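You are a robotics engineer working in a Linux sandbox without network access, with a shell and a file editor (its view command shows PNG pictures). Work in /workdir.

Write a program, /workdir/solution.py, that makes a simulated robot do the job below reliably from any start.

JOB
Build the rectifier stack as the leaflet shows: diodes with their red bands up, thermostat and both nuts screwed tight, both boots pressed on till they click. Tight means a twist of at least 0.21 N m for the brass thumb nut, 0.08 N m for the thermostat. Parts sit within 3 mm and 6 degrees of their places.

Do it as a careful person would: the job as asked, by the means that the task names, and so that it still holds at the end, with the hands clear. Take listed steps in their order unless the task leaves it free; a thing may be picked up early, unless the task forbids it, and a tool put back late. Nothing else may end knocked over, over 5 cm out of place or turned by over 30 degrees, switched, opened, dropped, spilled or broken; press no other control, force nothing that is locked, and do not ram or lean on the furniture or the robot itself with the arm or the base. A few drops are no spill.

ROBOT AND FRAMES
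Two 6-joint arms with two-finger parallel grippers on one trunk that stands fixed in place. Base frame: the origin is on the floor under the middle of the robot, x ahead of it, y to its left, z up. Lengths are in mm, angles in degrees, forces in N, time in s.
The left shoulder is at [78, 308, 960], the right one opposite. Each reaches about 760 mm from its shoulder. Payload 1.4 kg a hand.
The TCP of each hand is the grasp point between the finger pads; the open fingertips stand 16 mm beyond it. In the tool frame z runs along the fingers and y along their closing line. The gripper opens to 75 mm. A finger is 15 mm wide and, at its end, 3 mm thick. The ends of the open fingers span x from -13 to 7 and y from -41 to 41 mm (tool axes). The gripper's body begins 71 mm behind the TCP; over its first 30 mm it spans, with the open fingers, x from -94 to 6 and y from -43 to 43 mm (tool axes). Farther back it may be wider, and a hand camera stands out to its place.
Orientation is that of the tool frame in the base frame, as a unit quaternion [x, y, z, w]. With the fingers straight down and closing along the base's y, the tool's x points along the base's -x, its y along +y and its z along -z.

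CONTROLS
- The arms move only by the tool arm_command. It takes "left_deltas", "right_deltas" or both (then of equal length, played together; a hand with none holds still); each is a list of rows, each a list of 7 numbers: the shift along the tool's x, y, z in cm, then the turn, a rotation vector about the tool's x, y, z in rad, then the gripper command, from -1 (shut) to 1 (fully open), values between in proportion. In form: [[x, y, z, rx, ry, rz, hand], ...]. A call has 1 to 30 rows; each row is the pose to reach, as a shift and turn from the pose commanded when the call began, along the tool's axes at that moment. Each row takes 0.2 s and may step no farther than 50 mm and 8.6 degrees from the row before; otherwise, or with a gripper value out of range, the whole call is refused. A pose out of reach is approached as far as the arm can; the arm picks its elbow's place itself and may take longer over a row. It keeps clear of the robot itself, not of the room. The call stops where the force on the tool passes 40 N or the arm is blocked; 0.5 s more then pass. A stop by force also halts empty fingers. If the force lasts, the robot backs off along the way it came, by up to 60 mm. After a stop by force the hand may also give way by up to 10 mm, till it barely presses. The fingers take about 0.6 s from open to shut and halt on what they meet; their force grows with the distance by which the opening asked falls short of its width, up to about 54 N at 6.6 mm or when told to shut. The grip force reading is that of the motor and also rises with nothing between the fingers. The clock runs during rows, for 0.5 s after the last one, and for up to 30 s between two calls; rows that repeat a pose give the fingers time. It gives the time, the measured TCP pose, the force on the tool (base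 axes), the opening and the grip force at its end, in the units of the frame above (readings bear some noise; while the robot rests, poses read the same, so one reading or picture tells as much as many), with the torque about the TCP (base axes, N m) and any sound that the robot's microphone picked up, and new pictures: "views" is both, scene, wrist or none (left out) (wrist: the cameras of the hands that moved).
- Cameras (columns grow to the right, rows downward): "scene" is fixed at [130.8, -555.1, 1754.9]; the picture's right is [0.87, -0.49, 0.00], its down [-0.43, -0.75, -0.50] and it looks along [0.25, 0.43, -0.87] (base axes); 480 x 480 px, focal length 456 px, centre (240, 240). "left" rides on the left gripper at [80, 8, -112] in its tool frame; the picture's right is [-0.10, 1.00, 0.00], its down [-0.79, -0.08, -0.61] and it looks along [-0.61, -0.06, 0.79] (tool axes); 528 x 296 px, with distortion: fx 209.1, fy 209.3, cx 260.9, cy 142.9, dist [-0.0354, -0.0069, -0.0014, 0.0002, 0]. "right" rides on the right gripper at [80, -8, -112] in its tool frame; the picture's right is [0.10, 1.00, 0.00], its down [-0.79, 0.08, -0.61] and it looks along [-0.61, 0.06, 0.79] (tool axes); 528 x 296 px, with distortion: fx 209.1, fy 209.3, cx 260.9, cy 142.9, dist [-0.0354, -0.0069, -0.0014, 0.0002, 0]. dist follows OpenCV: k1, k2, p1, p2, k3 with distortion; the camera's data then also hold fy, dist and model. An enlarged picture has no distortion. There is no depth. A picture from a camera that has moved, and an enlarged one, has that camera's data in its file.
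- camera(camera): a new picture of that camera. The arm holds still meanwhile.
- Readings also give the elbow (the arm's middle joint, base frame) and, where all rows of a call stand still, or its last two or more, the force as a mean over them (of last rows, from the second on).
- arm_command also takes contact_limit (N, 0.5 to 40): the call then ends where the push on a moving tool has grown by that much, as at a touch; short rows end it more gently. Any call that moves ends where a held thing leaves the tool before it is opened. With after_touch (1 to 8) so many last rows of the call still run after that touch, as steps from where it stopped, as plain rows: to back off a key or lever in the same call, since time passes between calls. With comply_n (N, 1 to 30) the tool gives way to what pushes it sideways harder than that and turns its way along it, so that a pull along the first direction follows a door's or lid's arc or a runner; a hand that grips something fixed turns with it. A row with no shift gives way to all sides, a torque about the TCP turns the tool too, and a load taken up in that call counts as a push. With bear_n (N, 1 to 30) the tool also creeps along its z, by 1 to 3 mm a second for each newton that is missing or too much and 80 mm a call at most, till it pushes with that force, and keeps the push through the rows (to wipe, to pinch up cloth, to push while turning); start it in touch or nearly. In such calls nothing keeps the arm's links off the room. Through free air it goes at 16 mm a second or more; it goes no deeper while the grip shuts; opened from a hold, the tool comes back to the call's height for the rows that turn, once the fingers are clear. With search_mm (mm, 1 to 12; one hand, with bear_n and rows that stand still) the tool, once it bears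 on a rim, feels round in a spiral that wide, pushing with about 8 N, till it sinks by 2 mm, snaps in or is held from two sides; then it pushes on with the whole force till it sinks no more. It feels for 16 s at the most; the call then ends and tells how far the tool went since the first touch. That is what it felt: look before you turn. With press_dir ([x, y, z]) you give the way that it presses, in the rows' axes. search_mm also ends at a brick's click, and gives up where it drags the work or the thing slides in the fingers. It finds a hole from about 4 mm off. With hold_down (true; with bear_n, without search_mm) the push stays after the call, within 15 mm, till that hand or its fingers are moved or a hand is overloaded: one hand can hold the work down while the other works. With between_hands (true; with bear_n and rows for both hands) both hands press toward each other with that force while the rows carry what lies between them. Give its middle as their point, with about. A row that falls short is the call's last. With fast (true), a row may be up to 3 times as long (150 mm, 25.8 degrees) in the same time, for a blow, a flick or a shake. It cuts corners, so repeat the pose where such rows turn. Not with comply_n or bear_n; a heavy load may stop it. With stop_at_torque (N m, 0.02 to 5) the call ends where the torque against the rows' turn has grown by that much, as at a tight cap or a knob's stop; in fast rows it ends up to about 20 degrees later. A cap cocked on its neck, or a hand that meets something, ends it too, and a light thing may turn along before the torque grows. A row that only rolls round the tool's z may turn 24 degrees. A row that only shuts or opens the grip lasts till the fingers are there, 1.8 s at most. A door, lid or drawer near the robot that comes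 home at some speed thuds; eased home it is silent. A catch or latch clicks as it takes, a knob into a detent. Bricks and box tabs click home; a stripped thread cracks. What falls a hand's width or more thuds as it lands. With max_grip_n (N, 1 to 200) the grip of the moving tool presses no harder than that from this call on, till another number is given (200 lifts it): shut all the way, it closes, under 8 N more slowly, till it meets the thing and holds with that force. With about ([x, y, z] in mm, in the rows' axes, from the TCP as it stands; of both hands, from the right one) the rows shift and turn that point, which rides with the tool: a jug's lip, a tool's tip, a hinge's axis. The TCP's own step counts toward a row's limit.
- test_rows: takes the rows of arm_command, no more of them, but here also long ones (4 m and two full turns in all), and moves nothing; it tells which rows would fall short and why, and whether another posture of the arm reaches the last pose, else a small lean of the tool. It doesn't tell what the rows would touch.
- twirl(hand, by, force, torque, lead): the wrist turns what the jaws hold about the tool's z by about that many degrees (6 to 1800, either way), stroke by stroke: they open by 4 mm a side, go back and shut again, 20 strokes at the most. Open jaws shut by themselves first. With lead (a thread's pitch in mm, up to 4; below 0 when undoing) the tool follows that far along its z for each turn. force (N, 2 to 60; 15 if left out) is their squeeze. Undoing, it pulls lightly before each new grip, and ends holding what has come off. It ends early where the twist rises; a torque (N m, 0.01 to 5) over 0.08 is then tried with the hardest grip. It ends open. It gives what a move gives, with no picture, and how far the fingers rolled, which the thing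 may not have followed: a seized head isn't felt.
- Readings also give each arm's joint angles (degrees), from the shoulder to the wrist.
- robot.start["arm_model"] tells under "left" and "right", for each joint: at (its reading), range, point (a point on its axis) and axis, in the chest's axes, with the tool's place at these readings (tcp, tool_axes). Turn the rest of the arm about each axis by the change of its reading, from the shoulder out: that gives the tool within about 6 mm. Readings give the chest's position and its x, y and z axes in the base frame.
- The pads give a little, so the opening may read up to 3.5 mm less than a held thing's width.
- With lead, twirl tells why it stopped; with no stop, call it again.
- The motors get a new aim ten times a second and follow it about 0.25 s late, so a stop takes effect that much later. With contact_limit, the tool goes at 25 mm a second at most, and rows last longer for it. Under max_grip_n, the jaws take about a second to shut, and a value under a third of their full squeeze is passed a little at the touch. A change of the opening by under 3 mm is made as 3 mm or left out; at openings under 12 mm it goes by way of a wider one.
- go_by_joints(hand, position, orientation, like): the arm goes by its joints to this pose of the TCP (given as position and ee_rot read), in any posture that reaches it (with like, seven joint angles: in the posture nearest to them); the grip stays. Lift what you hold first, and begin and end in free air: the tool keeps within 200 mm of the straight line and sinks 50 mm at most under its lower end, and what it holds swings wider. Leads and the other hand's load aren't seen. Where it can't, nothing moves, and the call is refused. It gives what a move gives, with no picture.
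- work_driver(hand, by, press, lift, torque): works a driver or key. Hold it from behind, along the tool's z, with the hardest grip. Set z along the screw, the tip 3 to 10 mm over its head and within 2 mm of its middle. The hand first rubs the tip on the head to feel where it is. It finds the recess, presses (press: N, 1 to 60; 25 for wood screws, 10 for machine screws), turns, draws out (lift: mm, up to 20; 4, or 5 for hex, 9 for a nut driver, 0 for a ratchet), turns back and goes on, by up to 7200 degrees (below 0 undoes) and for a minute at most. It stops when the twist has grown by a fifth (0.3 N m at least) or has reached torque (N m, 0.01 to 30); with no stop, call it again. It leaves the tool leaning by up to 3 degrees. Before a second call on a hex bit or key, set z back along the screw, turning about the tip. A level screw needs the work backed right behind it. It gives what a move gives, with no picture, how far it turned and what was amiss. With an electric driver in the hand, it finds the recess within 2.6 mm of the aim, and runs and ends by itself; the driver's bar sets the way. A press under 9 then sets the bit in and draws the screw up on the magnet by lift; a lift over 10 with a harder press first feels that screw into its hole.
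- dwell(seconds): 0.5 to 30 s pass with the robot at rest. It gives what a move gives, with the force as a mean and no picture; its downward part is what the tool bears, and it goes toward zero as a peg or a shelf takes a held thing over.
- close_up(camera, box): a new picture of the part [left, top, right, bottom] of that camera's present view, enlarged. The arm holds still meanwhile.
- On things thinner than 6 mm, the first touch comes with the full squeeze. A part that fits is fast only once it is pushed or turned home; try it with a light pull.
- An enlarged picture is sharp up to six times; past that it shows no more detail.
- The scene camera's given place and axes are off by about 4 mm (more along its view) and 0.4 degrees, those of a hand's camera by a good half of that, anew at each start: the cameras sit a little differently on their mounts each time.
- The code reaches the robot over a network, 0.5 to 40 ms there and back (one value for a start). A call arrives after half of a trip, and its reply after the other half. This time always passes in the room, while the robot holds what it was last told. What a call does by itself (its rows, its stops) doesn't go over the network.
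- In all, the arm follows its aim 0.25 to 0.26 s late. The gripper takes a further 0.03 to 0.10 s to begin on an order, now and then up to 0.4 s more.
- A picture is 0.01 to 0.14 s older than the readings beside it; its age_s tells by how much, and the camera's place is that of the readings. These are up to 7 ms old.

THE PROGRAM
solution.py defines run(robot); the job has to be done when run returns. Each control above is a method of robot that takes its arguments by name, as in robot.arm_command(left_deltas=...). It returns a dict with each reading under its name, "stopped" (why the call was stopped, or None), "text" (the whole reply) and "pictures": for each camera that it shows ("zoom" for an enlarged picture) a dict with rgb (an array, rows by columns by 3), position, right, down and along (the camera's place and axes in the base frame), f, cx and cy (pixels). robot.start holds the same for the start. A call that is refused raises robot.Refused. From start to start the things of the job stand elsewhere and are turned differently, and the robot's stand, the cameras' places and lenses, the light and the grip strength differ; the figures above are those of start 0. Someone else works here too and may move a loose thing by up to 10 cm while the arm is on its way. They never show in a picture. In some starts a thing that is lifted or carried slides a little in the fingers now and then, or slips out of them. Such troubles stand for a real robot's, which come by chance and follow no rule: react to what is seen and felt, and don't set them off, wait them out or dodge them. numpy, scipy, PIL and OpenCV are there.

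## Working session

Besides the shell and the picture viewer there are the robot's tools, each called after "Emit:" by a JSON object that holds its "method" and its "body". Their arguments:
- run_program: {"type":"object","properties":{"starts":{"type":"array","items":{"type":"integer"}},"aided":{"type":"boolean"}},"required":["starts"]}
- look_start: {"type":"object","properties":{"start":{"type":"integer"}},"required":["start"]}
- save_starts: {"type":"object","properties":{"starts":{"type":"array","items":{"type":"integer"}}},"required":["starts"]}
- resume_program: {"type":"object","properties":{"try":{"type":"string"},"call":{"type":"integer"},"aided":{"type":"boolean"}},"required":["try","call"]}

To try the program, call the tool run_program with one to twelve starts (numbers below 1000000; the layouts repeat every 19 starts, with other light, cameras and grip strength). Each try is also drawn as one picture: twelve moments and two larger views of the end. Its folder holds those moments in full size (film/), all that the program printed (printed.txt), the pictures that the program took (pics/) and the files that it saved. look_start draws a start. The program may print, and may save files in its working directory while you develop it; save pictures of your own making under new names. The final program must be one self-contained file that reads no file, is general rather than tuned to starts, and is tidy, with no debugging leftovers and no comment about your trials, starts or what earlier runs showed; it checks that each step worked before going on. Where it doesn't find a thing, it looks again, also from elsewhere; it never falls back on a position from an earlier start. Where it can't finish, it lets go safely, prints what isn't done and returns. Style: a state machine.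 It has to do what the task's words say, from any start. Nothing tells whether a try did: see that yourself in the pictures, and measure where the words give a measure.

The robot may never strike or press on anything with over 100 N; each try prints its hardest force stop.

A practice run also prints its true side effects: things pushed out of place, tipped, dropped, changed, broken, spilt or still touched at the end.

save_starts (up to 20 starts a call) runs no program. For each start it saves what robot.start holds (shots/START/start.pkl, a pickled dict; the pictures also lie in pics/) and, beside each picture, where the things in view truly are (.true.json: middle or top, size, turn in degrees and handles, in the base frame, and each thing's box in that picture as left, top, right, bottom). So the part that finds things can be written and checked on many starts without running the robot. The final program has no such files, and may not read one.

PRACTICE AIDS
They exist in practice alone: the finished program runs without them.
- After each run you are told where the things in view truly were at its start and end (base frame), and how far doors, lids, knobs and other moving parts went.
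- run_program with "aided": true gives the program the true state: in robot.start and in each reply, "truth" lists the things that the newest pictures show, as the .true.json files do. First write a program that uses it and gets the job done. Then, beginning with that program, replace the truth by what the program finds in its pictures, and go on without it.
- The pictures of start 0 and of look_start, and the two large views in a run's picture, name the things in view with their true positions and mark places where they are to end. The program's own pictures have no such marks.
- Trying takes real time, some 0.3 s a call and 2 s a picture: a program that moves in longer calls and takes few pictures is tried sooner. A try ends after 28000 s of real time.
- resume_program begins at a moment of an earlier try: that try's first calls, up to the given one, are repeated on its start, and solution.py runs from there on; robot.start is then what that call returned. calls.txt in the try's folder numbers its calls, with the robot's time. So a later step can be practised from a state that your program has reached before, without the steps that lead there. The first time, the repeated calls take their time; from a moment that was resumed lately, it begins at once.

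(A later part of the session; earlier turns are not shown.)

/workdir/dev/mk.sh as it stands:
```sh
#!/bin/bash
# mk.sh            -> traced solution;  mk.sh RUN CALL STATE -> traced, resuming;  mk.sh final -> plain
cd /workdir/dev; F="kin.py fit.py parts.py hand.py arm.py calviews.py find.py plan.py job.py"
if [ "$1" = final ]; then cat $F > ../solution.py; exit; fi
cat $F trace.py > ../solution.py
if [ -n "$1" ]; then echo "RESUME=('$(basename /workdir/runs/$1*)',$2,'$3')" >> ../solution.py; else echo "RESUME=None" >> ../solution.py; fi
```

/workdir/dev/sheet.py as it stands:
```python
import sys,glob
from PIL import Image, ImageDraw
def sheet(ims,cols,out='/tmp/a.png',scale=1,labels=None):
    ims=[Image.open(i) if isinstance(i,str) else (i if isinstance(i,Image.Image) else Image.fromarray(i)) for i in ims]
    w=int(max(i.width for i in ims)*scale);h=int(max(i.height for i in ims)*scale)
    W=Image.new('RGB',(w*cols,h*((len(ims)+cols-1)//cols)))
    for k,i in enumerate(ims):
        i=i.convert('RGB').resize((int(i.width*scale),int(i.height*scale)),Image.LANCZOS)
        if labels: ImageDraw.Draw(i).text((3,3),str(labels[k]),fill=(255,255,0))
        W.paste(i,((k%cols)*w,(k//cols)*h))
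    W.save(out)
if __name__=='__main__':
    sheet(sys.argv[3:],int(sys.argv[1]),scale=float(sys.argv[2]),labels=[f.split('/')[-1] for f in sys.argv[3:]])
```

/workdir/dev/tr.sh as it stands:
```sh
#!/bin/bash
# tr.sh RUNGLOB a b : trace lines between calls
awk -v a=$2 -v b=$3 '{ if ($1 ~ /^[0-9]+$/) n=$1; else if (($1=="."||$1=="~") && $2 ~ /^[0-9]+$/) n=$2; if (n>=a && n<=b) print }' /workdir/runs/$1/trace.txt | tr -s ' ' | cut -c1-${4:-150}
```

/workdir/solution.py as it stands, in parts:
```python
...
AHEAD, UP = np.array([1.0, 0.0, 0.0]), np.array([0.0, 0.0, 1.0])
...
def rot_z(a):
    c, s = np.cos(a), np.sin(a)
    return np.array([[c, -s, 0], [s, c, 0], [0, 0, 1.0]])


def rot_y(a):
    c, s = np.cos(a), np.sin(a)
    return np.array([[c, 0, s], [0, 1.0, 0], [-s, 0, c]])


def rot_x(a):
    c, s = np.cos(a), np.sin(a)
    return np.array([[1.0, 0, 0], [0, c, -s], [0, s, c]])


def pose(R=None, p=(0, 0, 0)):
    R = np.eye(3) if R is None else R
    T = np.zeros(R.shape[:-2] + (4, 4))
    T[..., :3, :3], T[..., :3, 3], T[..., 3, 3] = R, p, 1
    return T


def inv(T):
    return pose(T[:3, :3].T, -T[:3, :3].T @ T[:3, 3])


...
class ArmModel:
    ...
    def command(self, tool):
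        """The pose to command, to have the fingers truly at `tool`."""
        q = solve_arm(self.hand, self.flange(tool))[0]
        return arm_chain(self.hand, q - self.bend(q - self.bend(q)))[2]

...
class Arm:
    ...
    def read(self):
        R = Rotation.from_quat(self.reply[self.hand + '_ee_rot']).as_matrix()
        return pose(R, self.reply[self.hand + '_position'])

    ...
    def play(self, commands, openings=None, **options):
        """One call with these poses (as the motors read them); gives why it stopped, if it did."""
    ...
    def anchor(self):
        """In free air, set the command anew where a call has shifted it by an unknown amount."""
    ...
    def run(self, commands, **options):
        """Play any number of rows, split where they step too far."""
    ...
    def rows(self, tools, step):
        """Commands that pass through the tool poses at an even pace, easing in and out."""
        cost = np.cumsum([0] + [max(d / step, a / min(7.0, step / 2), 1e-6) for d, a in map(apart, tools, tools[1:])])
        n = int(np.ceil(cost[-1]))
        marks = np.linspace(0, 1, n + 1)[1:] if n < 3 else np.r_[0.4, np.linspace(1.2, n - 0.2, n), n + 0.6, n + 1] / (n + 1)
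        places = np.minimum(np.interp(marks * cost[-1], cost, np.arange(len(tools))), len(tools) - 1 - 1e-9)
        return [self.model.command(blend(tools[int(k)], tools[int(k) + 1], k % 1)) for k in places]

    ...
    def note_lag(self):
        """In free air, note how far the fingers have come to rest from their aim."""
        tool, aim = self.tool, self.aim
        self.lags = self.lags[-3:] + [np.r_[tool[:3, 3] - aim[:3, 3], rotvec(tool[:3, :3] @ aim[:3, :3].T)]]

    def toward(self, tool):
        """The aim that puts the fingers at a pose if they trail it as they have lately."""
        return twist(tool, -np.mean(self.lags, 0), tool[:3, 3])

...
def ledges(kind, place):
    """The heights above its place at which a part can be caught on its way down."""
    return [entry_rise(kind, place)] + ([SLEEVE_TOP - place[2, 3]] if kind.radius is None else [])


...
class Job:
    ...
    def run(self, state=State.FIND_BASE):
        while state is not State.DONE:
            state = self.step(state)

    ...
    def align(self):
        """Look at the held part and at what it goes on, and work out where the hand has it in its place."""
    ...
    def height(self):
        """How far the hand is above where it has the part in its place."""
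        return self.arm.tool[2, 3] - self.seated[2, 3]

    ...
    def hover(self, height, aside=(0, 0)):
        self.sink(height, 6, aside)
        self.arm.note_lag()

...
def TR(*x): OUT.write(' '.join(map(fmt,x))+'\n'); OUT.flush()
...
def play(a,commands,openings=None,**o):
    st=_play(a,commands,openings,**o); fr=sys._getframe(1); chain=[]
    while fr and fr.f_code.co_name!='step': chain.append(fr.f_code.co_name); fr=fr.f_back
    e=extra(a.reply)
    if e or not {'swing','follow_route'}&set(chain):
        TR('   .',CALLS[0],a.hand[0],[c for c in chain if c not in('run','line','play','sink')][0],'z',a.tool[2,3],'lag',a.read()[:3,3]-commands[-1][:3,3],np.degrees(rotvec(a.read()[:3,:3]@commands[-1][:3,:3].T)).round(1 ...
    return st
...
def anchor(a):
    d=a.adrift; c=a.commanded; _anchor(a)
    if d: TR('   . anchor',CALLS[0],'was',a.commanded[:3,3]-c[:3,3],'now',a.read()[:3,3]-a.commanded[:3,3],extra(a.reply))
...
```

Emit:
{"method": "run_program", "body": {"starts": [77,79,83,84]}}

```text
start 77: the program ran to its end; ended at 1403 s after 875 calls; force stops 0; side effects: none; picture: runs/033_start77/film.png
truly, at the start (base frame, mm): lower heat sink middle [347.0, 195.0, 785.0], turned 175.0 degrees; lower bus bar middle [520.0, 504.0, 752.0], turned -87.0 degrees; upper bus bar middle [331.0, -137.0, 748.0], turned -38.0 degrees; diode locator middle [625.0, 187.0, 745.0], turned -79.0 degrees; disc diode middle [364.0, 412.0, 740.0], turned 164.0 degrees; disc diode middle [272.0, 367.0, 740.0], turned 179.0 degrees; disc diode middle [408.0, 324.0, 740.0], turned 15.0 degrees; upper heat sink middle [639.0, 446.0, 748.0], turned -90.0 degrees; stud sleeve middle [516.0, 195.0, 748.0], turned 16.0 degrees; insulating collar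 middle [535.0, 150.0, 734.0], turned -128.0 degrees; thrust washer middle [481.0, -330.0, 743.0], turned -79.0 degrees; stud sleeve middle [733.0, -80.0, 748.0], turned 69.0 degrees; insulating collar middle [584.0, -17.0, 734.0], turned 176.0 degrees; thrust washer middle [532.0, -320.0, 743.0], turned -79.0 degrees; blue terminal boot middle [336.0, 486.0, 739.0], turned -162.0 degrees; red terminal boot middle [332.0, 549.0, 739.0], turned 108.0 degrees
truly, at the end (base frame, mm): lower heat sink middle [341.0, 120.0, 785.0], turned 146.0 degrees; lower bus bar middle [360.0, 148.0, 785.0], turned 146.0 degrees; upper bus bar middle [360.0, 148.0, 809.0], turned 146.0 degrees; diode locator middle [342.0, 121.0, 782.0], turned -34.0 degrees; disc diode middle [297.0, 150.0, 789.0], turned 131.0 degrees; disc diode middle [386.0, 91.0, 789.0], turned -125.0 degrees; disc diode middle [343.0, 120.0, 789.0], turned -35.0 degrees; upper heat sink middle [342.0, 121.0, 821.0], turned 146.0 degrees; stud sleeve middle [422.0, 66.0, 793.0], turned 1.0 degrees; insulating collar middle [422.0, 66.0, 817.0], turned -146.0 degrees; thrust washer middle [467.0, 51.0, 731.0], turned -79.0 degrees; insulating collar middle [261.0, 175.0, 817.0], turned -83.0 degrees; thrust washer middle [308.0, 32.0, 731.0], turned -3.0 degrees; blue terminal boot middle [336.0, 486.0, 739.0], turned -162.0 degrees; red terminal boot middle [332.0, 549.0, 739.0], turned 108.0 degrees; brass thumb nut middle [324.0, -289.0, 737.0], turned -167.0 degrees
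Stopped: no washer was found.
Not done: washer, washer, nut, nut, blue boot, red boot

start 79: the program ran to its end; ended at 2241 s after 1398 calls; force stops 0; side effects: none; picture: runs/033_start79/film.png
truly, at the start (base frame, mm): lower heat sink middle [545.0, 85.0, 785.0], turned -90.0 degrees; lower bus bar middle [591.0, 360.0, 752.0], turned 105.0 degrees; upper bus bar middle [644.0, -225.0, 749.0], turned 158.0 degrees; diode locator middle [724.0, 35.0, 745.0], turned -103.0 degrees; disc diode middle [398.0, 589.0, 740.0], turned 27.0 degrees; disc diode middle [357.0, 173.0, 740.0], turned 116.0 degrees; disc diode middle [386.0, 414.0, 740.0], turned -65.0 degrees; upper heat sink middle [731.0, 381.0, 748.0], turned -88.0 degrees; stud sleeve middle [340.0, -360.0, 748.0], turned 102.0 degrees; insulating collar middle [442.0, -186.0, 734.0], turned 3.0 degrees; thrust washer middle [565.0, -411.0, 743.0], turned -82.0 degrees; stud sleeve middle [646.0, 105.0, 748.0], turned 56.0 degrees; insulating collar middle [490.0, -71.0, 734.0], turned 131.0 degrees; thrust washer middle [616.0, -404.0, 743.0], turned -82.0 degrees; blue terminal boot middle [449.0, 501.0, 739.0], turned -75.0 degrees; red terminal boot middle [397.0, 237.0, 739.0], turned 96.0 degrees
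truly, at the end (base frame, mm): lower heat sink middle [410.0, -27.0, 785.0], turned -124.0 degrees; lower bus bar middle [383.0, -9.0, 785.0], turned -124.0 degrees; upper bus bar middle [382.0, -9.0, 810.0], turned -124.0 degrees; diode locator middle [410.0, -28.0, 782.0], turned 56.0 degrees; disc diode middle [381.0, -71.0, 789.0], turned -5.0 degrees; disc diode middle [410.0, -28.0, 789.0], turned 142.0 degrees; disc diode middle [440.0, 15.0, 789.0], turned -157.0 degrees; upper heat sink middle [410.0, -27.0, 822.0], turned 55.0 degrees; stud sleeve middle [355.0, -108.0, 793.0], turned 134.0 degrees; insulating collar middle [465.0, 53.0, 816.0], turned 56.0 degrees; thrust washer middle [465.0, 53.0, 822.0], turned 1.0 degrees; stud sleeve middle [464.0, 53.0, 793.0], turned 0.0 degrees; insulating collar middle [356.0, -108.0, 819.0], turned -73.0 degrees; thrust washer middle [356.0, -108.0, 824.0], turned 17.0 degrees; blue terminal boot middle [377.0, 62.0, 791.0], turned 101.0 degrees; red terminal boot middle [314.0, -31.0, 816.0], turned 98.0 degrees
The rectifier stack is built.

start 83: the program ran to its end; ended at 1224 s after 496 calls; force stops 0; side effects: none; picture: runs/033_start83/film.png
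truly, at the start (base frame, mm): lower heat sink middle [495.0, 85.0, 785.0], turned -90.0 degrees; lower bus bar middle [563.0, 405.0, 752.0], turned -104.0 degrees; upper bus bar middle [555.0, -346.0, 747.0], turned -12.0 degrees; diode locator middle [675.0, 63.0, 745.0], turned -89.0 degrees; disc diode middle [293.0, 161.0, 740.0], turned -124.0 degrees; disc diode middle [603.0, 234.0, 740.0], turned -83.0 degrees; disc diode middle [376.0, 65.0, 740.0], turned -68.0 degrees; upper heat sink middle [736.0, 453.0, 748.0], turned 83.0 degrees; stud sleeve middle [585.0, -70.0, 748.0], turned 2.0 degrees; insulating collar middle [302.0, -52.0, 734.0], turned -158.0 degrees; thrust washer middle [438.0, -435.0, 743.0], turned -55.0 degrees; stud sleeve middle [252.0, -240.0, 748.0], turned -81.0 degrees; insulating collar middle [248.0, -19.0, 734.0], turned 77.0 degrees; thrust washer middle [481.0, -406.0, 743.0], turned -55.0 degrees; blue terminal boot middle [577.0, 575.0, 739.0], turned -145.0 degrees; red terminal boot middle [268.0, 411.0, 739.0], turned -177.0 degrees
truly, at the end (base frame, mm): lower heat sink middle [403.0, 27.0, 785.0], turned -51.0 degrees; lower bus bar middle [372.0, -16.0, 785.0], turned -65.0 degrees; upper bus bar middle [555.0, -346.0, 747.0], turned -12.0 degrees; diode locator middle [675.0, 63.0, 745.0], turned -89.0 degrees; disc diode middle [293.0, 161.0, 740.0], turned -124.0 degrees; disc diode middle [603.0, 234.0, 740.0], turned -83.0 degrees; disc diode middle [297.0, 563.0, 740.0], turned -53.0 degrees; upper heat sink middle [736.0, 453.0, 748.0], turned 83.0 degrees; stud sleeve middle [342.0, 102.0, 793.0], turned 43.0 degrees; insulating collar middle [302.0, -52.0, 734.0], turned -158.0 degrees; thrust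 washer middle [438.0, -435.0, 743.0], turned -55.0 degrees; stud sleeve middle [464.0, -49.0, 793.0], turned -119.0 degrees; insulating collar middle [248.0, -19.0, 734.0], turned 77.0 degrees; thrust washer middle [481.0, -406.0, 743.0], turned -55.0 degrees; blue terminal boot middle [577.0, 575.0, 739.0], turned -145.0 degrees; red terminal boot middle [268.0, 411.0, 739.0], turned -177.0 degrees
Stopped: the lower bar could not be brought to its place.
Not done: lower bar, locator, diode, diode, diode, upper bar, upper heat sink, collar, collar, washer, washer, nut, nut, blue boot, red boot

start 84: the program ran to its end; ended at 2194 s after 1701 calls; force stops 0; side effects: none; picture: runs/033_start84/film.png
truly, at the start (base frame, mm): lower heat sink middle [509.0, 96.0, 785.0], turned -92.0 degrees; lower bus bar middle [578.0, 436.0, 752.0], turned 86.0 degrees; upper bus bar middle [420.0, -129.0, 745.0], turned -7.0 degrees; diode locator middle [676.0, 76.0, 745.0], turned -94.0 degrees; disc diode middle [357.0, 384.0, 740.0], turned 31.0 degrees; disc diode middle [333.0, 457.0, 740.0], turned -89.0 degrees; disc diode middle [393.0, 291.0, 740.0], turned 159.0 degrees; upper heat sink middle [685.0, 435.0, 748.0], turned -90.0 degrees; stud sleeve middle [490.0, 277.0, 748.0], turned -1.0 degrees; insulating collar middle [359.0, 123.0, 734.0], turned 114.0 degrees; thrust washer middle [588.0, -309.0, 743.0], turned -81.0 degrees; stud sleeve middle [338.0, -311.0, 748.0], turned -157.0 degrees; insulating collar middle [649.0, -146.0, 734.0], turned -112.0 degrees; thrust washer middle [639.0, -302.0, 743.0], turned -81.0 degrees; blue terminal boot middle [452.0, 457.0, 739.0], turned -83.0 degrees; red terminal boot middle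 [334.0, 564.0, 739.0], turned -64.0 degrees
truly, at the end (base frame, mm): lower heat sink middle [311.0, -8.0, 785.0], turned 4.0 degrees; lower bus bar middle [313.0, -41.0, 785.0], turned 4.0 degrees; upper bus bar middle [312.0, -41.0, 809.0], turned 4.0 degrees; diode locator middle [311.0, -8.0, 782.0], turned -176.0 degrees; disc diode middle [258.0, -12.0, 789.0], turned 35.0 degrees; disc diode middle [363.0, -5.0, 789.0], turned -175.0 degrees; disc diode middle [311.0, -8.0, 789.0], turned 119.0 degrees; upper heat sink middle [509.0, 60.0, 748.0], turned 120.0 degrees; insulating collar middle [235.0, 558.0, 734.0], turned 114.0 degrees; thrust washer middle [588.0, -309.0, 743.0], turned -81.0 degrees; stud sleeve middle [407.0, -1.0, 793.0], turned -7.0 degrees; insulating collar middle [649.0, -146.0, 734.0], turned -112.0 degrees; thrust washer middle [639.0, -302.0, 743.0], turned -81.0 degrees; blue terminal boot middle [452.0, 457.0, 739.0], turned -83.0 degrees; red terminal boot middle [334.0, 564.0, 739.0], turned -64.0 degrees; brass thumb nut middle [717.0, -157.0, 737.0], turned -72.0 degrees
Stopped: the upper heat sink does not go on.
Not done: upper heat sink, collar, collar, washer, washer, nut, nut, blue boot, red boot
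```

```bash
cd /workdir/dev; ./sum.sh '033*' | cut -c1-420
```

```text
== 033_start77
  161 thermostat: 90TOW 102INSPx 102rel
  214 sleeve: 191GRASx
  305 lower bar: taps14
  350 locator: taps5
  465 upper bar: taps9
  526 upper heat sink: 465rel taps6
  569 collar: taps3
   washer: 571INSPx CHECK0.16 0.30 [1.4 -0.59 -1.6] -1.6 0.42 588SEARC 593SURVE MISSING [washer] 635INSPx CHECK0.17 0.35 [1.4 -0.57 -1.5] -1.5 0.52 652SEARC 659RAKE 674INSPx 678RAKE 693INSPx 695RAKE 708SEARC 713SURVE MISSING [washer] 753SURVE MISSING [washer] 793SURVE MISSING [washer] 833SURVE MISSING [washer] !no washer was found taps2
  END 875 cpu 189.3
== 033_start79
  187 thermostat: 91rel 106rel 121TOW 137SEARC
  223 sleeve: taps6
  454 locator: 275rel 277SEARC 282SURVE 322rel 325INSPx 325dra 337rel 339SEARC 344rel 346INSPx 346rel taps15
  609 upper bar: taps16
  1105 upper heat sink: 609dra 623rel 639INSPx 639rel 652rel !the upper heat sink does not go on 811RECOV 825SEARC !the upper heat sink does not go on 968RECOV taps73
  1159 collar: 1126INSPx 1127RAKE 1140INSPx
  1179 washer: 1161INSPx
  1199 washer: 1181INSPx
  1259 nut: CHECK0.55 0.85 [-0.38 0.08 6.9] -2.1 0.47
  1366 blue boot: CHECK0.63 0.37 [2.1 -0.37 1.9] -2.1 0.51
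   red boot: !the upper heat sink does not go on
  END 1398 cpu 289.1
== 033_start83
  192 thermostat: 91rel 105rel 119TOW taps7
   lower bar: 238rel !a part slipped out of the fingers 265RECOV 268SEARC 275INSPx 275SURVE 316SURVE 359INSPx 364GRASx 366INSPx 366SURVE 410INSPx 415GRASx 421GRASx 427GRASx 433GRASx 439GRASx 445GRASx 451GRASx 457GRASx 463GRASx 469GRASx 475GRASx 481GRASx 487GRASx 493GRASx !the lower bar could not be brought to its place
  END 496 cpu 431.6
== 033_start84
  196 thermostat: 89rel 103rel 117TOW 127TOW 137rel
  293 lower bar: taps6
  349 locator: 293rel taps5
  525 upper bar: taps22
   upper heat sink: 525rel !the lower heat sink is not where it was 570RECOV 580INSPx 580rel !the upper heat sink does not go on 726RECOV !the upper heat sink does not go on 864RECOV !the upper heat sink does not go on 1002RECOV !the upper heat sink does not go on 1140RECOV !the upper heat sink does not go on 1278RECOV !the upper heat sink does not go on 1416RECOV !the upper heat sink does not go on 1554RECOV !the up
  END 1701 cpu 279.4
```

View /workdir/runs/033_start79/film.png

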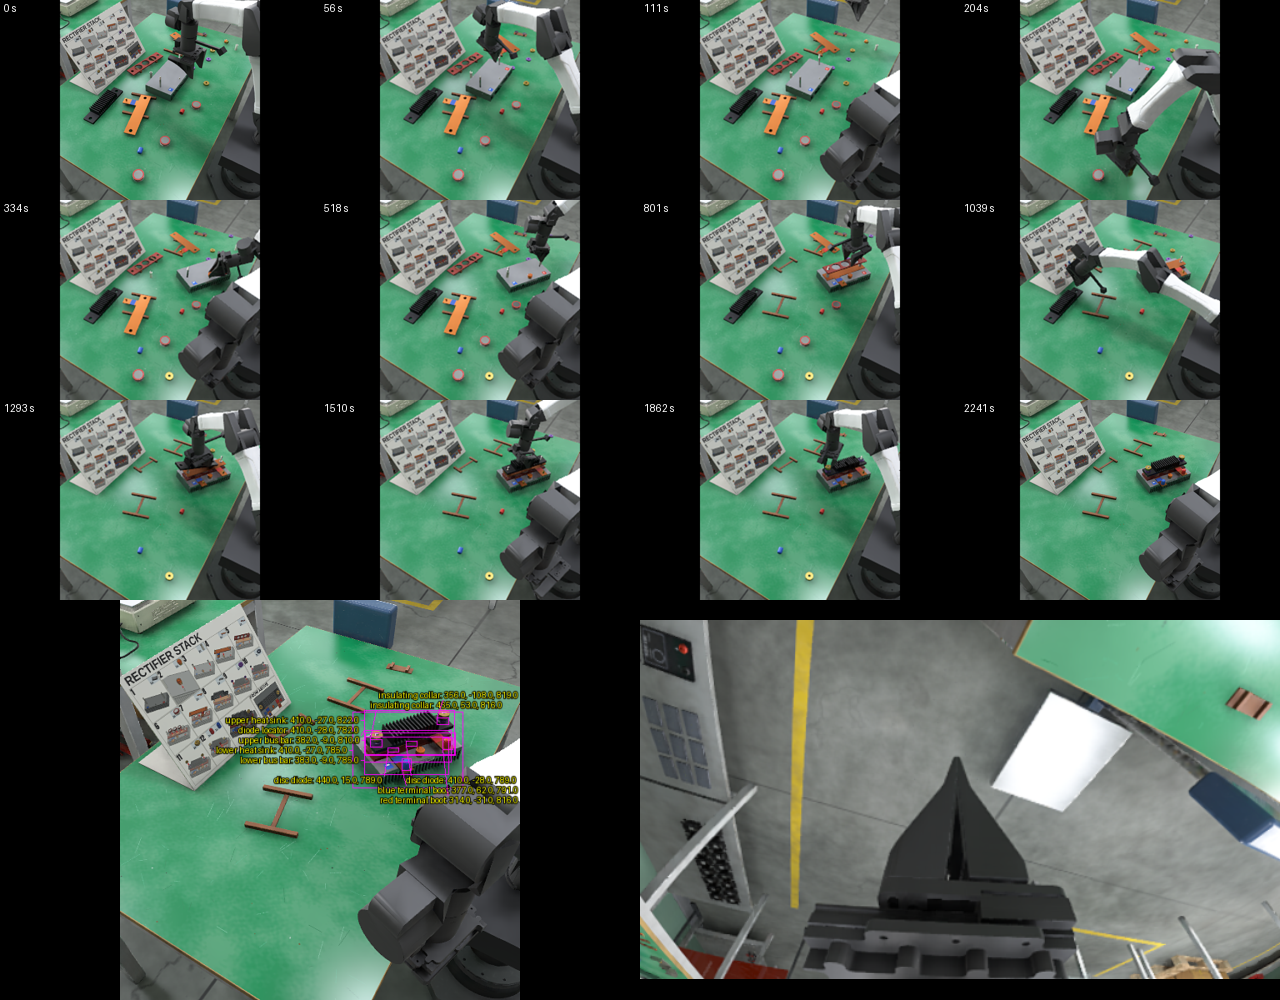

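```bash
cd /workdir/dev; ./tr.sh 033_start84 580 640 150 | cut -c1-135
```

```text
 ~ 580 look_at 0.68/0.82 n48 d [-5.2 9.4 -5.9] r [1.1 1.5 0.82]
580 PLAN upper heat sink
 move relay left lean 17 w 57 cost 6.8 from [499 75 725] r 493 to [405 190 730]
 cpu 10.9
580 INSPECT upper heat sink
581 GRASP upper heat sink
 . 582 l grasp z 763.6 lag [-0.30 0.69 -0.14] [0.20 -0.10 0.10] F [1 1 2] tq 0.03 gap 71.0 
 . 583 l grasp z 759.5 lag [-0.27 1.2 0.67] [0.10 -0.10 0.10] F [0 0 0] tq 0.03 gap 71.0 
 . 584 l grip z 760.7 lag [-0.07 1.5 1.9] [-0.10 -0.30 -0.80] F [1 0 5] tq -0.11 gap 56.2 
 . 585 l rise z 782.7 lag [-2.0 2.4 -6.2] [0.70 0.30 -0.00] F [-8 3 -4] tq -0.01 gap 54.2 
585 CARRY upper heat sink
 ~ 586 look_in_hand 0.34/0.38 n123 d [-2.8 1.0 -2.0] r [0.78 -0.11 -2.5]
 ~ 586 look_in_hand 0.40/0.44 n86 d [7.8 1.9 2.5] r [2.7 0.57 -0.60]
 ~ 586 look_in_hand 0.60/0.70 n83 d [-14.8 1.8 -3.8] r [-2.2 -0.82 0.09]
586 SET_DOWN upper heat sink
 ~ 588 look_in_hand 0.51/0.52 n77 d [0.06 -1.1 0.40] r [0.85 0.08 -0.57]
 ~ 588 look_in_hand 0.59/0.63 n67 d [-9.9 0.84 -3.0] r [-2.3 -4.3 0.65]
 ~ 588 look_in_hand 0.65/0.68 n62 d [-5.9 -1.9 -3.4] r [1.4 -3.3 3.5]
 ~ 588 look_in_hand 0.85/0.89 n51 d [-1.7 -0.46 -0.49] r [12.8 0.32 -1.1]
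 . 589 l set_down z 765.8 lag [0.23 1.2 -2.4] [0.20 0.10 -0.20] F [1 -1 -5] tq -0.11 gap 53.8 
 . 590 l set_down z 764.1 lag [-0.78 1.1 0.02] [0.20 0.40 -0.10] F [3 0 1] tq -0.06 gap 53.8 
 . 591 l grip z 764.2 lag [-0.88 1.3 0.12] [0.20 0.50 -0.10] F [0 0 0] tq -0.04 gap 71.0 
 . 592 l rise z 800.4 lag [-0.27 1.0 -1.6] [0.00 0.00 -0.10] F [0 0 -1] tq 0.01 gap 71.0 
 ~ 593 look_at 0.84/0.85 n96 d [-0.75 -0.86 -0.51] r [-0.06 -0.10 0.12]
593 PLAN upper heat sink
 move build left lean 10 w 54 cost 0.08 from [404 189 729] r 361 to [314 6 803]
593 INSPECT upper heat sink
 ~ 595 look_at 0.80/0.80 n99 d [0.52 -0.35 -0.05] r [0.05 -0.09 -0.07]
595 GRASP upper heat sink
 . 596 l grasp z 754.1 lag [-0.42 0.88 0.79] [-0.10 0.10 -0.10] F [0 0 1] tq 0.00 gap 67.9 
 . 597 l grasp z 748.6 lag [0.42 0.87 0.56] [-0.10 -0.00 -0.20] F [0 0 1] tq 0.01 gap 67.9 
 . 598 l grip z 748.3 lag [0.42 1.1 0.26] [-0.10 0.10 -0.20] F [-1 0 1] tq 0.03 gap 53.8 
 . 599 l rise z 774.3 lag [-2.1 1.0 -3.8] [0.00 0.50 -0.30] F [-4 1 -5] tq 0.05 gap 53.8 
599 CARRY upper heat sink
 ~ 600 look_in_hand 0.93/0.93 n57 d [-0.06 -0.03 -0.49] r [-0.17 -0.15 -0.07]
601 ALIGN upper heat sink
 ~ 603 look_at_base 0.13/0.14 n52 d [-0.07 -1.4 1.5] r [-0.08 0.00 0.62]
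 ~ 603 look_at_base 0.71/0.72 n73 d [0.07 -9.4 -0.15] r [0.01 -0.07 8.0]
 ~ 603 look_in_hand 0.95/0.95 n57 d [0.02 -0.01 0.14] r [0.01 0.07 0.01]
 . 604 l hover z 867.4 lag [-0.22 2.4 -2.5] [0.40 0.10 -0.30] F [-2 4 -5] tq -0.03 gap 53.8 
604 ALIGN upper heat sink
 ~ 606 look_at_base 0.76/0.77 n49 d [0.10 -1.5 -0.04] r [-0.08 0.06 -0.73]
 ~ 606 look_in_hand 0.94/0.94 n57 d [0.03 -0.03 0.07] r [0.02 0.02 0.01]
606 INSERT upper heat sink
 . 607 l hover z 861.8 lag [-1.1 2.1 -2.5] [0.40 0.30 0.10] F [-3 6 -6] tq -0.02 gap 53.8 
 . 608 l insert z 858.3 lag [-0.31 2.3 2.0] [0.50 0.10 0.20] F [2 -2 5] tq 0.02 gap 53.8 
 . 609 l hover z 863.7 lag [0.20 1.8 -4.6] [0.60 0.10 0.30] F [0 -1 -6] tq -0.02 gap 53.8 
609 ALIGN upper heat sink
 ~ 611 look_at_base 0.88/0.88 n51 d [-0.01 0.18 0.24] r [0.01 0.00 0.05]
 ~ 611 look_in_hand 0.95/0.95 n57 d [-0.01 0.01 -0.00] r [-0.01 -0.28 -0.03]
611 INSERT upper heat sink
 . 612 l hover z 861.6 lag [-0.60 1.9 -3.6] [0.70 0.00 0.20] F [2 -2 -5] tq -0.02 gap 53.8 
 . 613 l insert z 858.2 lag [0.75 1.4 0.72] [0.70 0.00 0.10] F [-1 0 2] tq 0.04 gap 53.8 
 . 614 l hover z 864.0 lag [0.46 2.1 -5.5] [0.80 0.10 -0.00] F [0 -1 -6] tq 0.03 gap 53.8 
614 ALIGN upper heat sink
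 ~ 616 look_at_base 0.88/0.89 n52 d [-0.01 0.14 0.84] r [0.00 0.02 -0.02]
 ~ 616 look_in_hand 0.95/0.95 n57 d [-0.02 -0.00 -0.01] r [0.00 -0.03 -0.01]
616 INSERT upper heat sink
 . 617 l hover z 863.1 lag [-0.06 2.1 -3.7] [0.90 -0.00 0.00] F [5 -5 -5] tq 0.00 gap 53.8 
 . 618 l insert z 858.4 lag [0.13 2.1 -0.69] [1.0 -0.20 -0.10] F [0 0 2] tq 0.06 gap 53.8 
 . 619 l hover z 866.5 lag [0.31 1.9 -4.6] [0.50 -0.10 -0.00] F [2 -2 -4] tq 0.01 gap 53.8 
619 ALIGN upper heat sink
 ~ 621 look_at_base 0.85/0.85 n49 d [-0.04 0.67 0.14] r [0.03 -0.00 0.05]
 ~ 621 look_in_hand 0.94/0.94 n57 d [0.00 0.02 -0.00] r [-0.04 -0.02 -0.01]
621 INSERT upper heat sink
 . 622 l hover z 863.0 lag [0.68 1.5 -3.4] [0.50 -0.20 0.00] F [-5 5 -5] tq -0.03 gap 53.8 
 . 623 l insert z 858.5 lag [0.32 1.8 0.16] [0.50 -0.20 -0.10] F [2 -2 2] tq -0.01 gap 53.8 
 . 624 l hover z 865.2 lag [0.08 2.2 -5.1] [0.60 -0.10 -0.10] F [0 -1 -6] tq 0.00 gap 53.8 
624 ALIGN upper heat sink
 ~ 626 look_at_base 0.85/0.85 n49 d [0.01 -0.08 -0.02] r [-0.00 -0.00 0.01]
 ~ 626 look_in_hand 0.95/0.95 n57 d [0.02 -0.04 0.02] r [0.02 -0.10 0.01]
626 INSERT upper heat sink
 . 627 l hover z 863.0 lag [-0.17 1.6 -3.1] [0.60 -0.10 -0.10] F [-4 4 -5] tq 0.00 gap 53.8 
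 . 628 l insert z 858.3 lag [0.72 1.7 0.36] [0.40 -0.30 0.00] F [2 -3 6] tq 0.01 gap 53.8 
 . 629 l hover z 864.3 lag [-0.28 2.2 -5.6] [0.60 0.10 -0.10] F [-2 3 -7] tq -0.08 gap 53.8 
629 ALIGN upper heat sink
 ~ 631 look_at_base 0.86/0.86 n48 d [0.03 -0.45 -0.10] r [-0.02 0.01 -0.11]
 ~ 631 look_in_hand 0.95/0.95 n57 d [-0.01 -0.02 0.05] r [0.04 -0.13 0.00]
631 INSERT upper heat sink
 . 632 l hover z 862.6 lag [-0.58 2.5 -3.6] [0.50 -0.10 -0.00] F [1 -1 -4] tq 0.01 gap 53.8 
 . 633 l insert z 858.2 lag [0.33 2.0 -0.08] [0.50 -0.30 0.10] F [-1 2 2] tq 0.02 gap 53.8 
 . 634 l hover z 865.4 lag [0.03 1.5 -4.9] [0.60 -0.10 0.10] F [0 0 -6] tq 0.05 gap 53.8 
634 ALIGN upper heat sink
 ~ 636 look_at_base 0.88/0.88 n50 d [-0.00 0.07 0.02] r [0.00 -0.01 0.10]
 ~ 636 look_in_hand 0.96/0.96 n57 d [0.01 0.03 -0.01] r [-0.04 -0.05 0.01]
636 INSERT upper heat sink
 . 637 l hover z 863.5 lag [-0.30 1.4 -2.8] [0.50 -0.30 0.10] F [-2 1 -3] tq 0.00 gap 53.8 
 . 638 l insert z 858.4 lag [-0.21 1.5 0.17] [0.50 -0.30 0.10] F [2 -2 3] tq 0.02 gap 53.8 
 . 639 l hover z 866.2 lag [0.96 0.96 -4.0] [0.50 0.00 0.10] F [3 -4 -6] tq 0.03 gap 53.8 
639 ALIGN upper heat sink
```

```bash
cd /workdir/dev; R=../runs/033_start84; python3 sheet.py 1 0.62 $R/o0603_look_at_base.jpg $R/o0611_look_at_base.jpg; cp /tmp/a.png /tmp/b.png; python3 sheet.py 2 0.62 $R/o0611_look_in_hand.jpg $R/o0600_look_in_hand.jpg  $R/o0595_look_at.jpg $R/o0580_look_at.jpg; ./tr.sh 033_start84 562 572 150 | cut -c1-135
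```

```text
 . 562 l hover z 866.0 lag [-6.7 30.8 -10.9] [8.5 0.40 -3.7] F [4 4 -2] tq -0.74 gap 53.8 
562 ALIGN upper heat sink
 ~ 564 look_at_base 0.16/0.17 n31 d [-0.83 -3.0 0.74] r [-0.15 0.05 -0.05]
 ~ 564 look_at_base 0.44/0.45 n46 d [-25.4 -12.2 0.67] r [0.03 0.01 6.2]
 ~ 564 look_in_hand 0.68/0.69 n84 d [0.07 -0.86 -0.02] r [-0.16 0.05 -0.09]
 . 565 l hover z 868.8 lag [-2.3 32.9 -10.3] [9.4 -0.70 -3.3] F [3 6 -5] tq -0.65 gap 53.8 
565 ALIGN upper heat sink
 ~ 567 look_at_base 0.11/0.14 n32 d [-0.84 -5.2 -0.20] r [-0.25 0.03 0.03]
 ~ 567 look_at_base 0.51/0.52 n25 d [-0.88 -14.1 0.04] r [-0.01 0.01 5.8]
 ~ 567 look_in_hand 0.69/0.69 n83 d [0.03 0.63 -0.10] r [0.50 0.01 0.19]
 . 568 l hover z 867.6 lag [-9.7 33.1 -11.4] [8.9 1.4 -3.7] F [-2 8 -7] tq -0.60 gap 53.8 
568 ALIGN upper heat sink
 ~ 570 look_at_base 0.15/0.15 n50 d [0.01 0.10 0.33] r [0.00 -0.01 0.11]
 ~ 570 look_at_base 0.27/0.28 n78 d [-23.2 -16.7 0.44] r [-0.04 0.02 6.8]
 TROUBLE the lower heat sink is not where it was
570 RECOVER upper heat sink
 . 571 l rise z 899.8 lag [-5.0 6.8 -7.9] [1.9 0.80 -0.70] F [1 0 -6] tq -0.01 gap 53.8 
571 SET_DOWN upper heat sink
```

View /tmp/b.png

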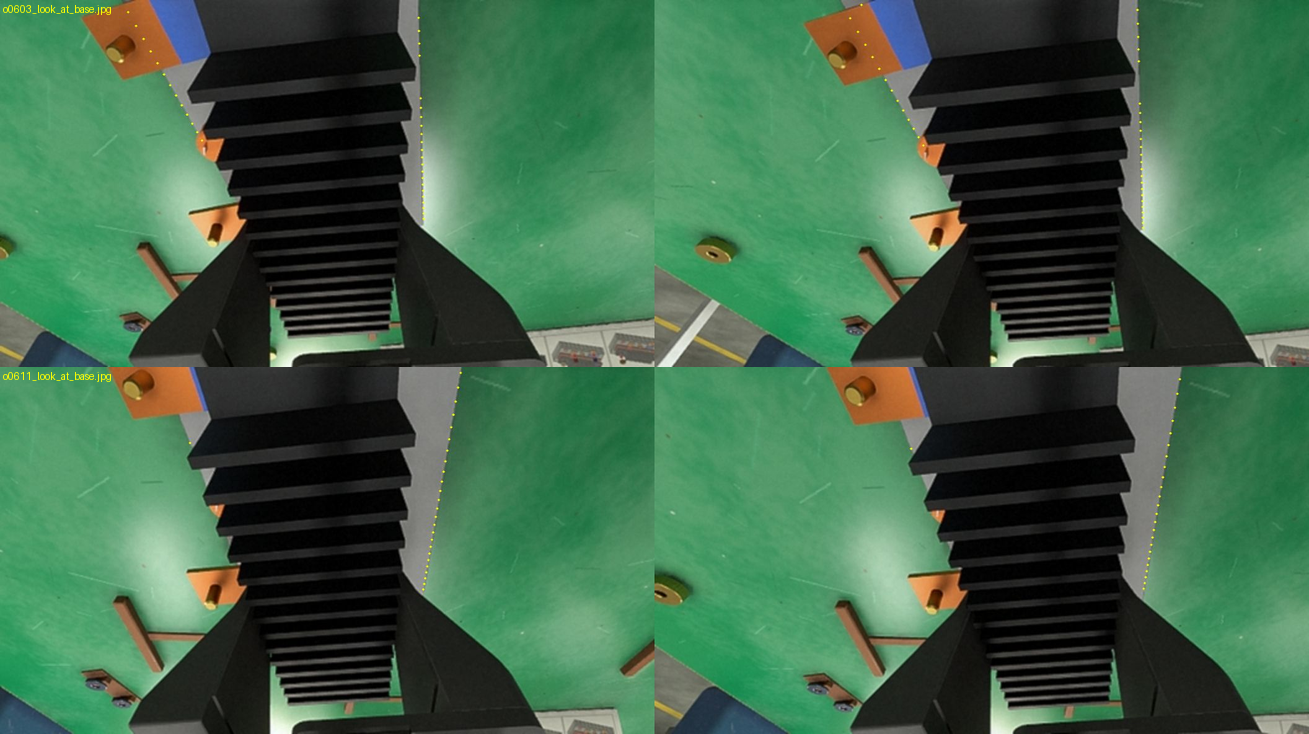

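View /tmp/a.png

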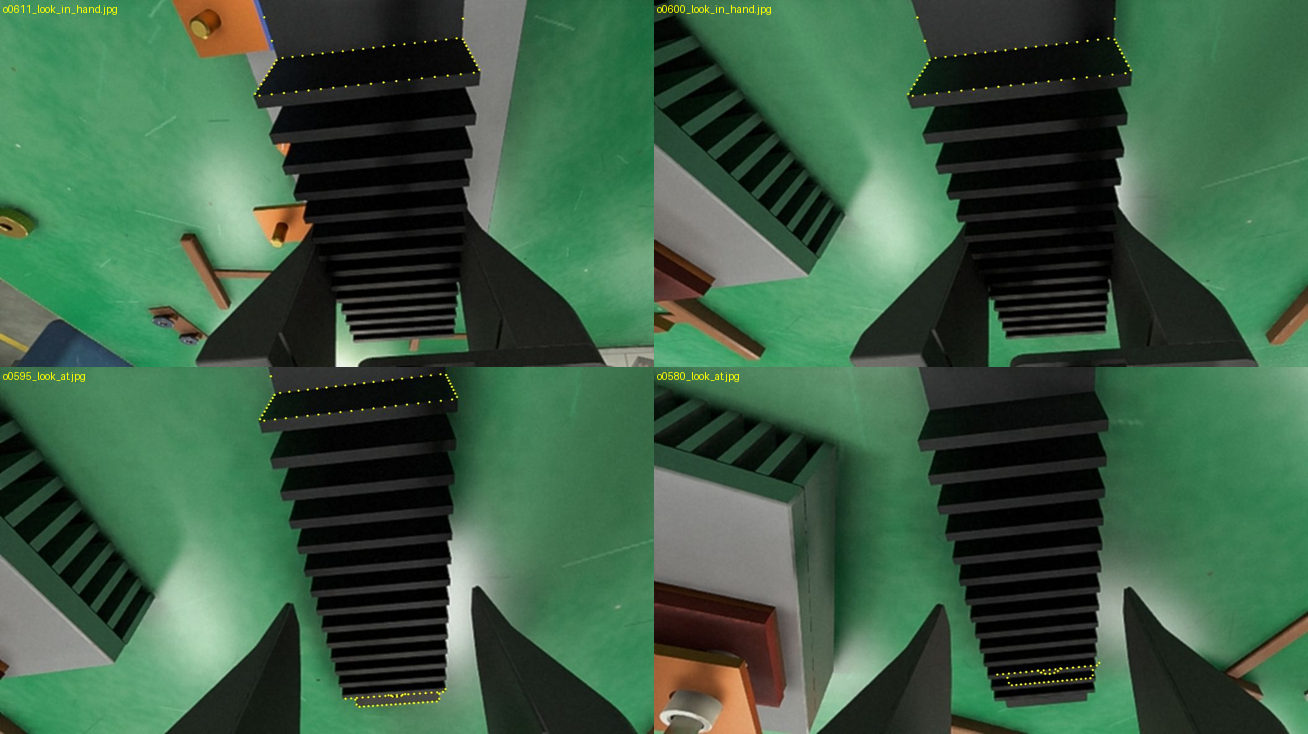

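```bash
cd /workdir/dev; ./tr.sh 033_start77 226 305 150 | grep -v "ALIGN\|INSERT" | sed 's/look_//; s/gap.*//; s/ tq.*//' | cut -c1-100
```

```text
 ~ 226 at_base 0.94/0.96 n110 d [1.8 -3.7 0.58] r [-0.14 -0.16 0.08]
 ~ 226 in_hand 0.92/0.92 n167 d [0.30 0.05 -0.17] r [-0.02 -0.15 0.00]
 . 227 l hover z 860.5 lag [-3.2 0.01 -0.97] [0.30 0.60 -0.10] F [-2 1 -4]
 ~ 229 at_base 0.95/0.95 n117 d [0.09 0.27 0.11] r [-0.15 -0.11 0.05]
 ~ 229 in_hand 0.93/0.93 n167 d [0.06 0.01 -0.04] r [-0.02 -0.01 -0.00]
 . 230 l hover z 854.8 lag [-2.3 0.63 -0.19] [0.20 0.80 0.00] F [4 -4 -5]
 . 231 l insert z 845.2 lag [-3.6 1.5 -1.5] [0.10 0.60 0.00] F [0 0 -3]
 ~ 232 in_hand 0.93/0.93 n166 d [-0.05 0.00 0.00] r [0.03 -0.00 -0.01]
 . 233 l hover z 829.4 lag [-1.9 0.60 -0.27] [0.10 0.60 0.00] F [0 1 -3]
 ~ 235 at_base 0.89/0.90 n110 d [0.18 0.63 0.37] r [-0.13 -0.30 0.24]
 ~ 235 in_hand 0.90/0.90 n167 d [-0.01 -0.02 -0.02] r [-0.02 -0.00 0.02]
 . 236 l hover z 825.3 lag [-2.5 1.3 -0.29] [0.20 0.80 -0.10] F [0 -1 -4]
 . 237 l insert z 821.0 lag [-3.2 0.32 3.6] [0.30 0.80 -0.40] F [-1 2 11]
 . 238 l hover z 827.6 lag [-2.3 -0.86 -1.7] [0.00 0.70 0.10] F [2 -1 -7]
 ~ 240 at_base 0.89/0.90 n104 d [-0.08 -0.94 1.1] r [-0.13 -0.42 -0.13]
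 ~ 240 in_hand 0.90/0.90 n170 d [-0.03 0.00 -0.02] r [0.01 0.30 -0.01]
 . 241 l hover z 825.2 lag [-3.5 0.65 -0.90] [0.10 0.90 0.10] F [3 -2 -5]
 . 242 l insert z 820.9 lag [-3.9 0.40 2.6] [0.20 0.70 0.10] F [0 2 10]
 . 243 l hover z 827.0 lag [-2.9 1.3 -3.3] [0.20 0.90 0.20] F [0 1 -5]
 ~ 245 at_base 0.88/0.88 n107 d [0.64 1.1 0.85] r [-0.15 -0.36 0.15]
 ~ 245 in_hand 0.89/0.89 n171 d [0.07 -0.01 -0.07] r [0.01 0.54 0.00]
 . 246 l hover z 824.1 lag [-3.6 2.5 -2.7] [0.40 0.90 0.20] F [3 -2 -4]
 . 247 l insert z 821.1 lag [-3.6 0.79 1.7] [0.50 0.90 0.00] F [1 0 10]
 . 248 l hover z 828.5 lag [-3.5 1.0 -2.9] [0.40 0.80 0.10] F [0 0 -6]
 ~ 250 at_base 0.88/0.89 n110 d [-0.67 -0.84 1.0] r [-0.13 -0.38 -0.12]
 ~ 250 in_hand 0.90/0.90 n168 d [-0.05 0.03 0.01] r [0.01 0.40 -0.01]
 . 251 l hover z 826.7 lag [-2.7 1.2 -1.1] [0.30 0.80 0.10] F [3 -2 -5]
 . 252 l insert z 821.3 lag [-2.8 2.0 1.5] [0.40 0.70 0.20] F [-1 1 5]
 . 253 l hover z 828.9 lag [-3.5 1.7 -2.9] [0.40 0.70 0.10] F [1 1 -5]
 ~ 255 at_base 0.88/0.89 n112 d [0.27 0.04 1.1] r [-0.08 -0.44 0.03]
 ~ 255 in_hand 0.90/0.90 n174 d [0.04 0.00 -0.01] r [-0.01 0.49 0.01]
 . 256 l hover z 826.3 lag [-3.6 1.3 -1.4] [0.50 0.90 0.10] F [1 -1 -4]
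 . 257 l insert z 820.6 lag [-3.9 1.6 1.2] [0.60 0.80 0.10] F [-3 1 11]
 . 258 l hover z 828.5 lag [-3.5 0.77 -2.9] [0.60 0.80 0.00] F [0 0 -6]
 ~ 260 at_base 0.89/0.90 n117 d [-0.18 0.10 0.65] r [-0.09 -0.39 -0.02]
 ~ 260 in_hand 0.90/0.90 n170 d [0.04 -0.01 -0.08] r [0.00 0.43 0.00]
 . 261 l hover z 824.1 lag [-3.8 1.5 -2.8] [0.50 0.70 -0.00] F [0 0 -2]
 . 262 l insert z 821.2 lag [-3.9 2.0 1.8] [0.50 0.40 -0.00] F [1 0 6]
 . 263 l hover z 828.4 lag [-3.5 1.9 -3.0] [0.50 0.80 0.20] F [0 -1 -6]
 ~ 265 at_base 0.88/0.89 n114 d [0.68 0.96 0.74] r [-0.15 -0.35 0.20]
 ~ 265 in_hand 0.91/0.91 n173 d [-0.04 -0.01 -0.06] r [0.00 0.76 0.01]
 . 266 l hover z 826.0 lag [-4.3 1.2 -1.5] [0.60 0.90 -0.00] F [0 0 -3]
 . 267 l insert z 820.9 lag [-3.5 1.9 1.4] [0.70 1.0 0.00] F [-1 -1 9]
 . 268 l hover z 829.2 lag [-3.2 1.8 -2.3] [0.70 1.0 0.00] F [0 0 -6]
 ~ 270 at_base 0.86/0.86 n119 d [0.29 0.13 0.83] r [-0.20 -0.31 -0.03]
 ~ 270 in_hand 0.90/0.90 n174 d [0.06 -0.02 -0.05] r [0.02 0.25 0.00]
 . 271 l hover z 825.8 lag [-3.8 1.8 -1.6] [0.60 0.80 -0.00] F [1 -1 -3]
 . 272 l insert z 821.0 lag [-3.6 2.4 2.0] [0.50 0.80 -0.00] F [-1 -2 7]
 . 273 l hover z 827.9 lag [-4.4 1.9 -3.1] [0.50 0.90 -0.00] F [0 0 -4]
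 ~ 275 at_base 0.88/0.89 n112 d [-0.82 -1.1 0.85] r [-0.15 -0.35 -0.19]
 ~ 275 in_hand 0.91/0.91 n177 d [0.01 0.02 -0.07] r [-0.01 0.56 -0.00]
 . 276 l hover z 824.6 lag [-5.2 3.0 -2.5] [0.50 1.2 -0.00] F [2 0 -4]
 . 277 l insert z 820.7 lag [-4.9 2.8 1.5] [0.60 1.1 0.10] F [-1 1 7]
 . 278 l hover z 827.9 lag [-3.9 2.3 -3.4] [0.60 1.2 0.10] F [-1 -1 -6]
 ~ 280 at_base 0.82/0.82 n121 d [0.97 0.90 1.1] r [0.05 0.08 -0.08]
 ~ 280 in_hand 0.91/0.91 n178 d [0.01 -0.01 0.01] r [0.03 0.33 -0.00]
 . 281 l hover z 826.2 lag [-4.7 2.1 -1.9] [0.50 1.1 0.40] F [-2 1 -4]
 . 282 l insert z 821.3 lag [-3.7 1.6 1.1] [0.50 1.1 0.20] F [0 -1 4]
 . 283 l hover z 829.2 lag [-3.4 1.6 -3.0] [0.40 1.2 -0.00] F [0 0 -6]
 ~ 285 at_base 0.88/0.88 n128 d [-0.98 -1.1 0.73] r [-0.12 -0.28 0.11]
 ~ 285 in_hand 0.90/0.90 n179 d [0.00 -0.02 0.01] r [-0.01 0.12 0.01]
 . 286 l hover z 825.2 lag [-4.0 2.5 -2.3] [0.60 1.3 -0.20] F [2 -1 -4]
 . 287 l insert z 820.6 lag [-3.7 1.8 1.1] [0.60 1.3 -0.20] F [-2 1 8]
 . 288 l hover z 829.6 lag [-3.7 2.6 -1.9] [0.50 1.3 0.00] F [0 1 -7]
 ~ 290 at_base 0.85/0.86 n127 d [0.03 1.1 1.0] r [-0.07 -0.38 0.12]
 ~ 290 in_hand 0.90/0.90 n179 d [-0.02 -0.03 -0.06] r [0.01 0.30 0.01]
 . 291 l hover z 826.3 lag [-4.8 1.9 -0.75] [0.40 0.80 -0.10] F [2 -1 -4]
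 . 292 l insert z 820.5 lag [-4.4 2.9 1.6] [0.50 0.90 -0.20] F [-1 0 11]
 . 293 l hover z 828.2 lag [-4.7 1.1 -2.6] [0.50 0.80 -0.20] F [0 0 -6]
 ~ 295 at_base 0.82/0.83 n123 d [0.15 -1.1 1.3] r [0.12 0.03 -0.43]
 ~ 295 in_hand 0.89/0.89 n177 d [0.06 0.06 -0.09] r [-0.02 0.71 -0.01]
 . 296 l hover z 825.9 lag [-3.9 0.52 -1.3] [0.60 0.80 0.30] F [0 -1 -4]
 . 297 l insert z 817.1 lag [-3.9 2.8 -1.9] [0.50 1.1 0.10] F [-2 0 -3]
 ~ 298 in_hand 0.86/0.86 n174 d [-0.07 -0.01 0.06] r [0.05 -0.06 -0.02]
298 LOWER lower bar
 . 299 l lower z 808.5 lag [-3.3 1.8 -1.9] [0.50 1.1 0.10] F [0 0 -4]
 . 300 l lower z 800.7 lag [-4.0 2.6 -1.2] [0.40 1.0 0.10] F [-2 0 -3]
 . 301 l lower z 792.1 lag [-4.7 2.5 -1.4] [0.40 0.90 0.10] F [-2 1 1]
 . 302 l grip z 792.9 lag [-2.0 0.71 -0.48] [0.00 0.40 0.00] F [0 1 2]
 . 303 l rise z 852.0 lag [-1.2 -0.24 -0.61] [0.00 0.20 -0.10] F [0 -1 -2]
303 VERIFY lower bar
 ~ 305 at_base 0.90/0.91 n139 d [-0.67 1.4 0.31] r [0.01 -0.17 0.29]
 ~ 305 verify 0.90/0.91 n214 d [0.13 0.69 0.17] r [0.06 -0.00 -0.28]
 CHECK 0.90 0.82 [0.28 -0.64 0.17] 0.22 0.06
305 CHOOSE_PART 
305 PLAN locator
 move build left lean 40 w 54 cost 6.6 from [618 187 741] r 569 to [332 122 779]
305 INSPECT locator
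```

```bash
cd /workdir/dev; cat > x12.py <<'EOF'

def experiment(job):
    arm=job.arm; ledge=job.ledges[0]
    def at(x,y,h,roll=0,pitch=0,yaw=0):
        goal=job.seated@arm.hold
        return arm.toward(goal@pose(rot_z(np.radians(yaw))@rot_x(-np.radians(roll))@rot_y(np.radians(pitch)),(x,y,ledge+h))@inv(arm.hold))
    def go(poses,step): return arm.run(arm.rows([arm.aim]+poses,step))
    def tap(x,y):
        go([at(x,y,3)],5); arm.note_lag(); go([at(x,y,-5)],2)
    def hook(x,y,roll=12,deep=-1.5):
        go([at(x,y+2,5,roll)],5); arm.note_lag()
        go([at(x,y+2,deep,roll),at(x,y-4,deep-.5,roll),at(x,y-3.5,deep-2,roll/2),at(x,y-2,-6,0)],1.0)
    def hook8(x,y): hook(x,y,8,-1.2)
    def sweep(x,y):
        go([at(x,y,3)],5); arm.note_lag(); k=np.arange(60)
        arm.run([arm.model.command(at(x+(1+k/12)*np.cos(.8*k),y+(1+k/12)*np.sin(.8*k),-.5-k/25,0,0,.6*np.sin(.47*k))) for k in k])
        go([at(x,y,-5)],2)
    def search(x,y):
        go([at(x,y,3)],5); arm.note_lag(); go([at(x,y,0)],2); R=arm.commanded[:3,:3]
        arm.play([arm.commanded]*2,bear_n=8,search_mm=6,press_dir=[float(v) for v in R.T@-UP]); TR('   text',arm.reply['text'][-260:].replace('\n','|'))
        arm.commanded=arm.read(); arm.adrift=True
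    res={}
    for f in (hook,hook8,sweep,tap,search):
        out=[]
        for x,y in ((0,0),(1,0),(-1,0),(0,1),(0,-1),(0,0),(1.5,1),(-1.5,-1))[:4 if f is search else 8]:
            job.tries.clear(); job.hover(ledge+8); arm.anchor(); job.align(); f(x,y); out.append(round(job.height()-ledge,1))
        print(f.__name__,*out)
EOF
./mk.sh 033_start77 233 ALIGN; cat x12.py >> ../solution.py
```

```text
(no output)
```

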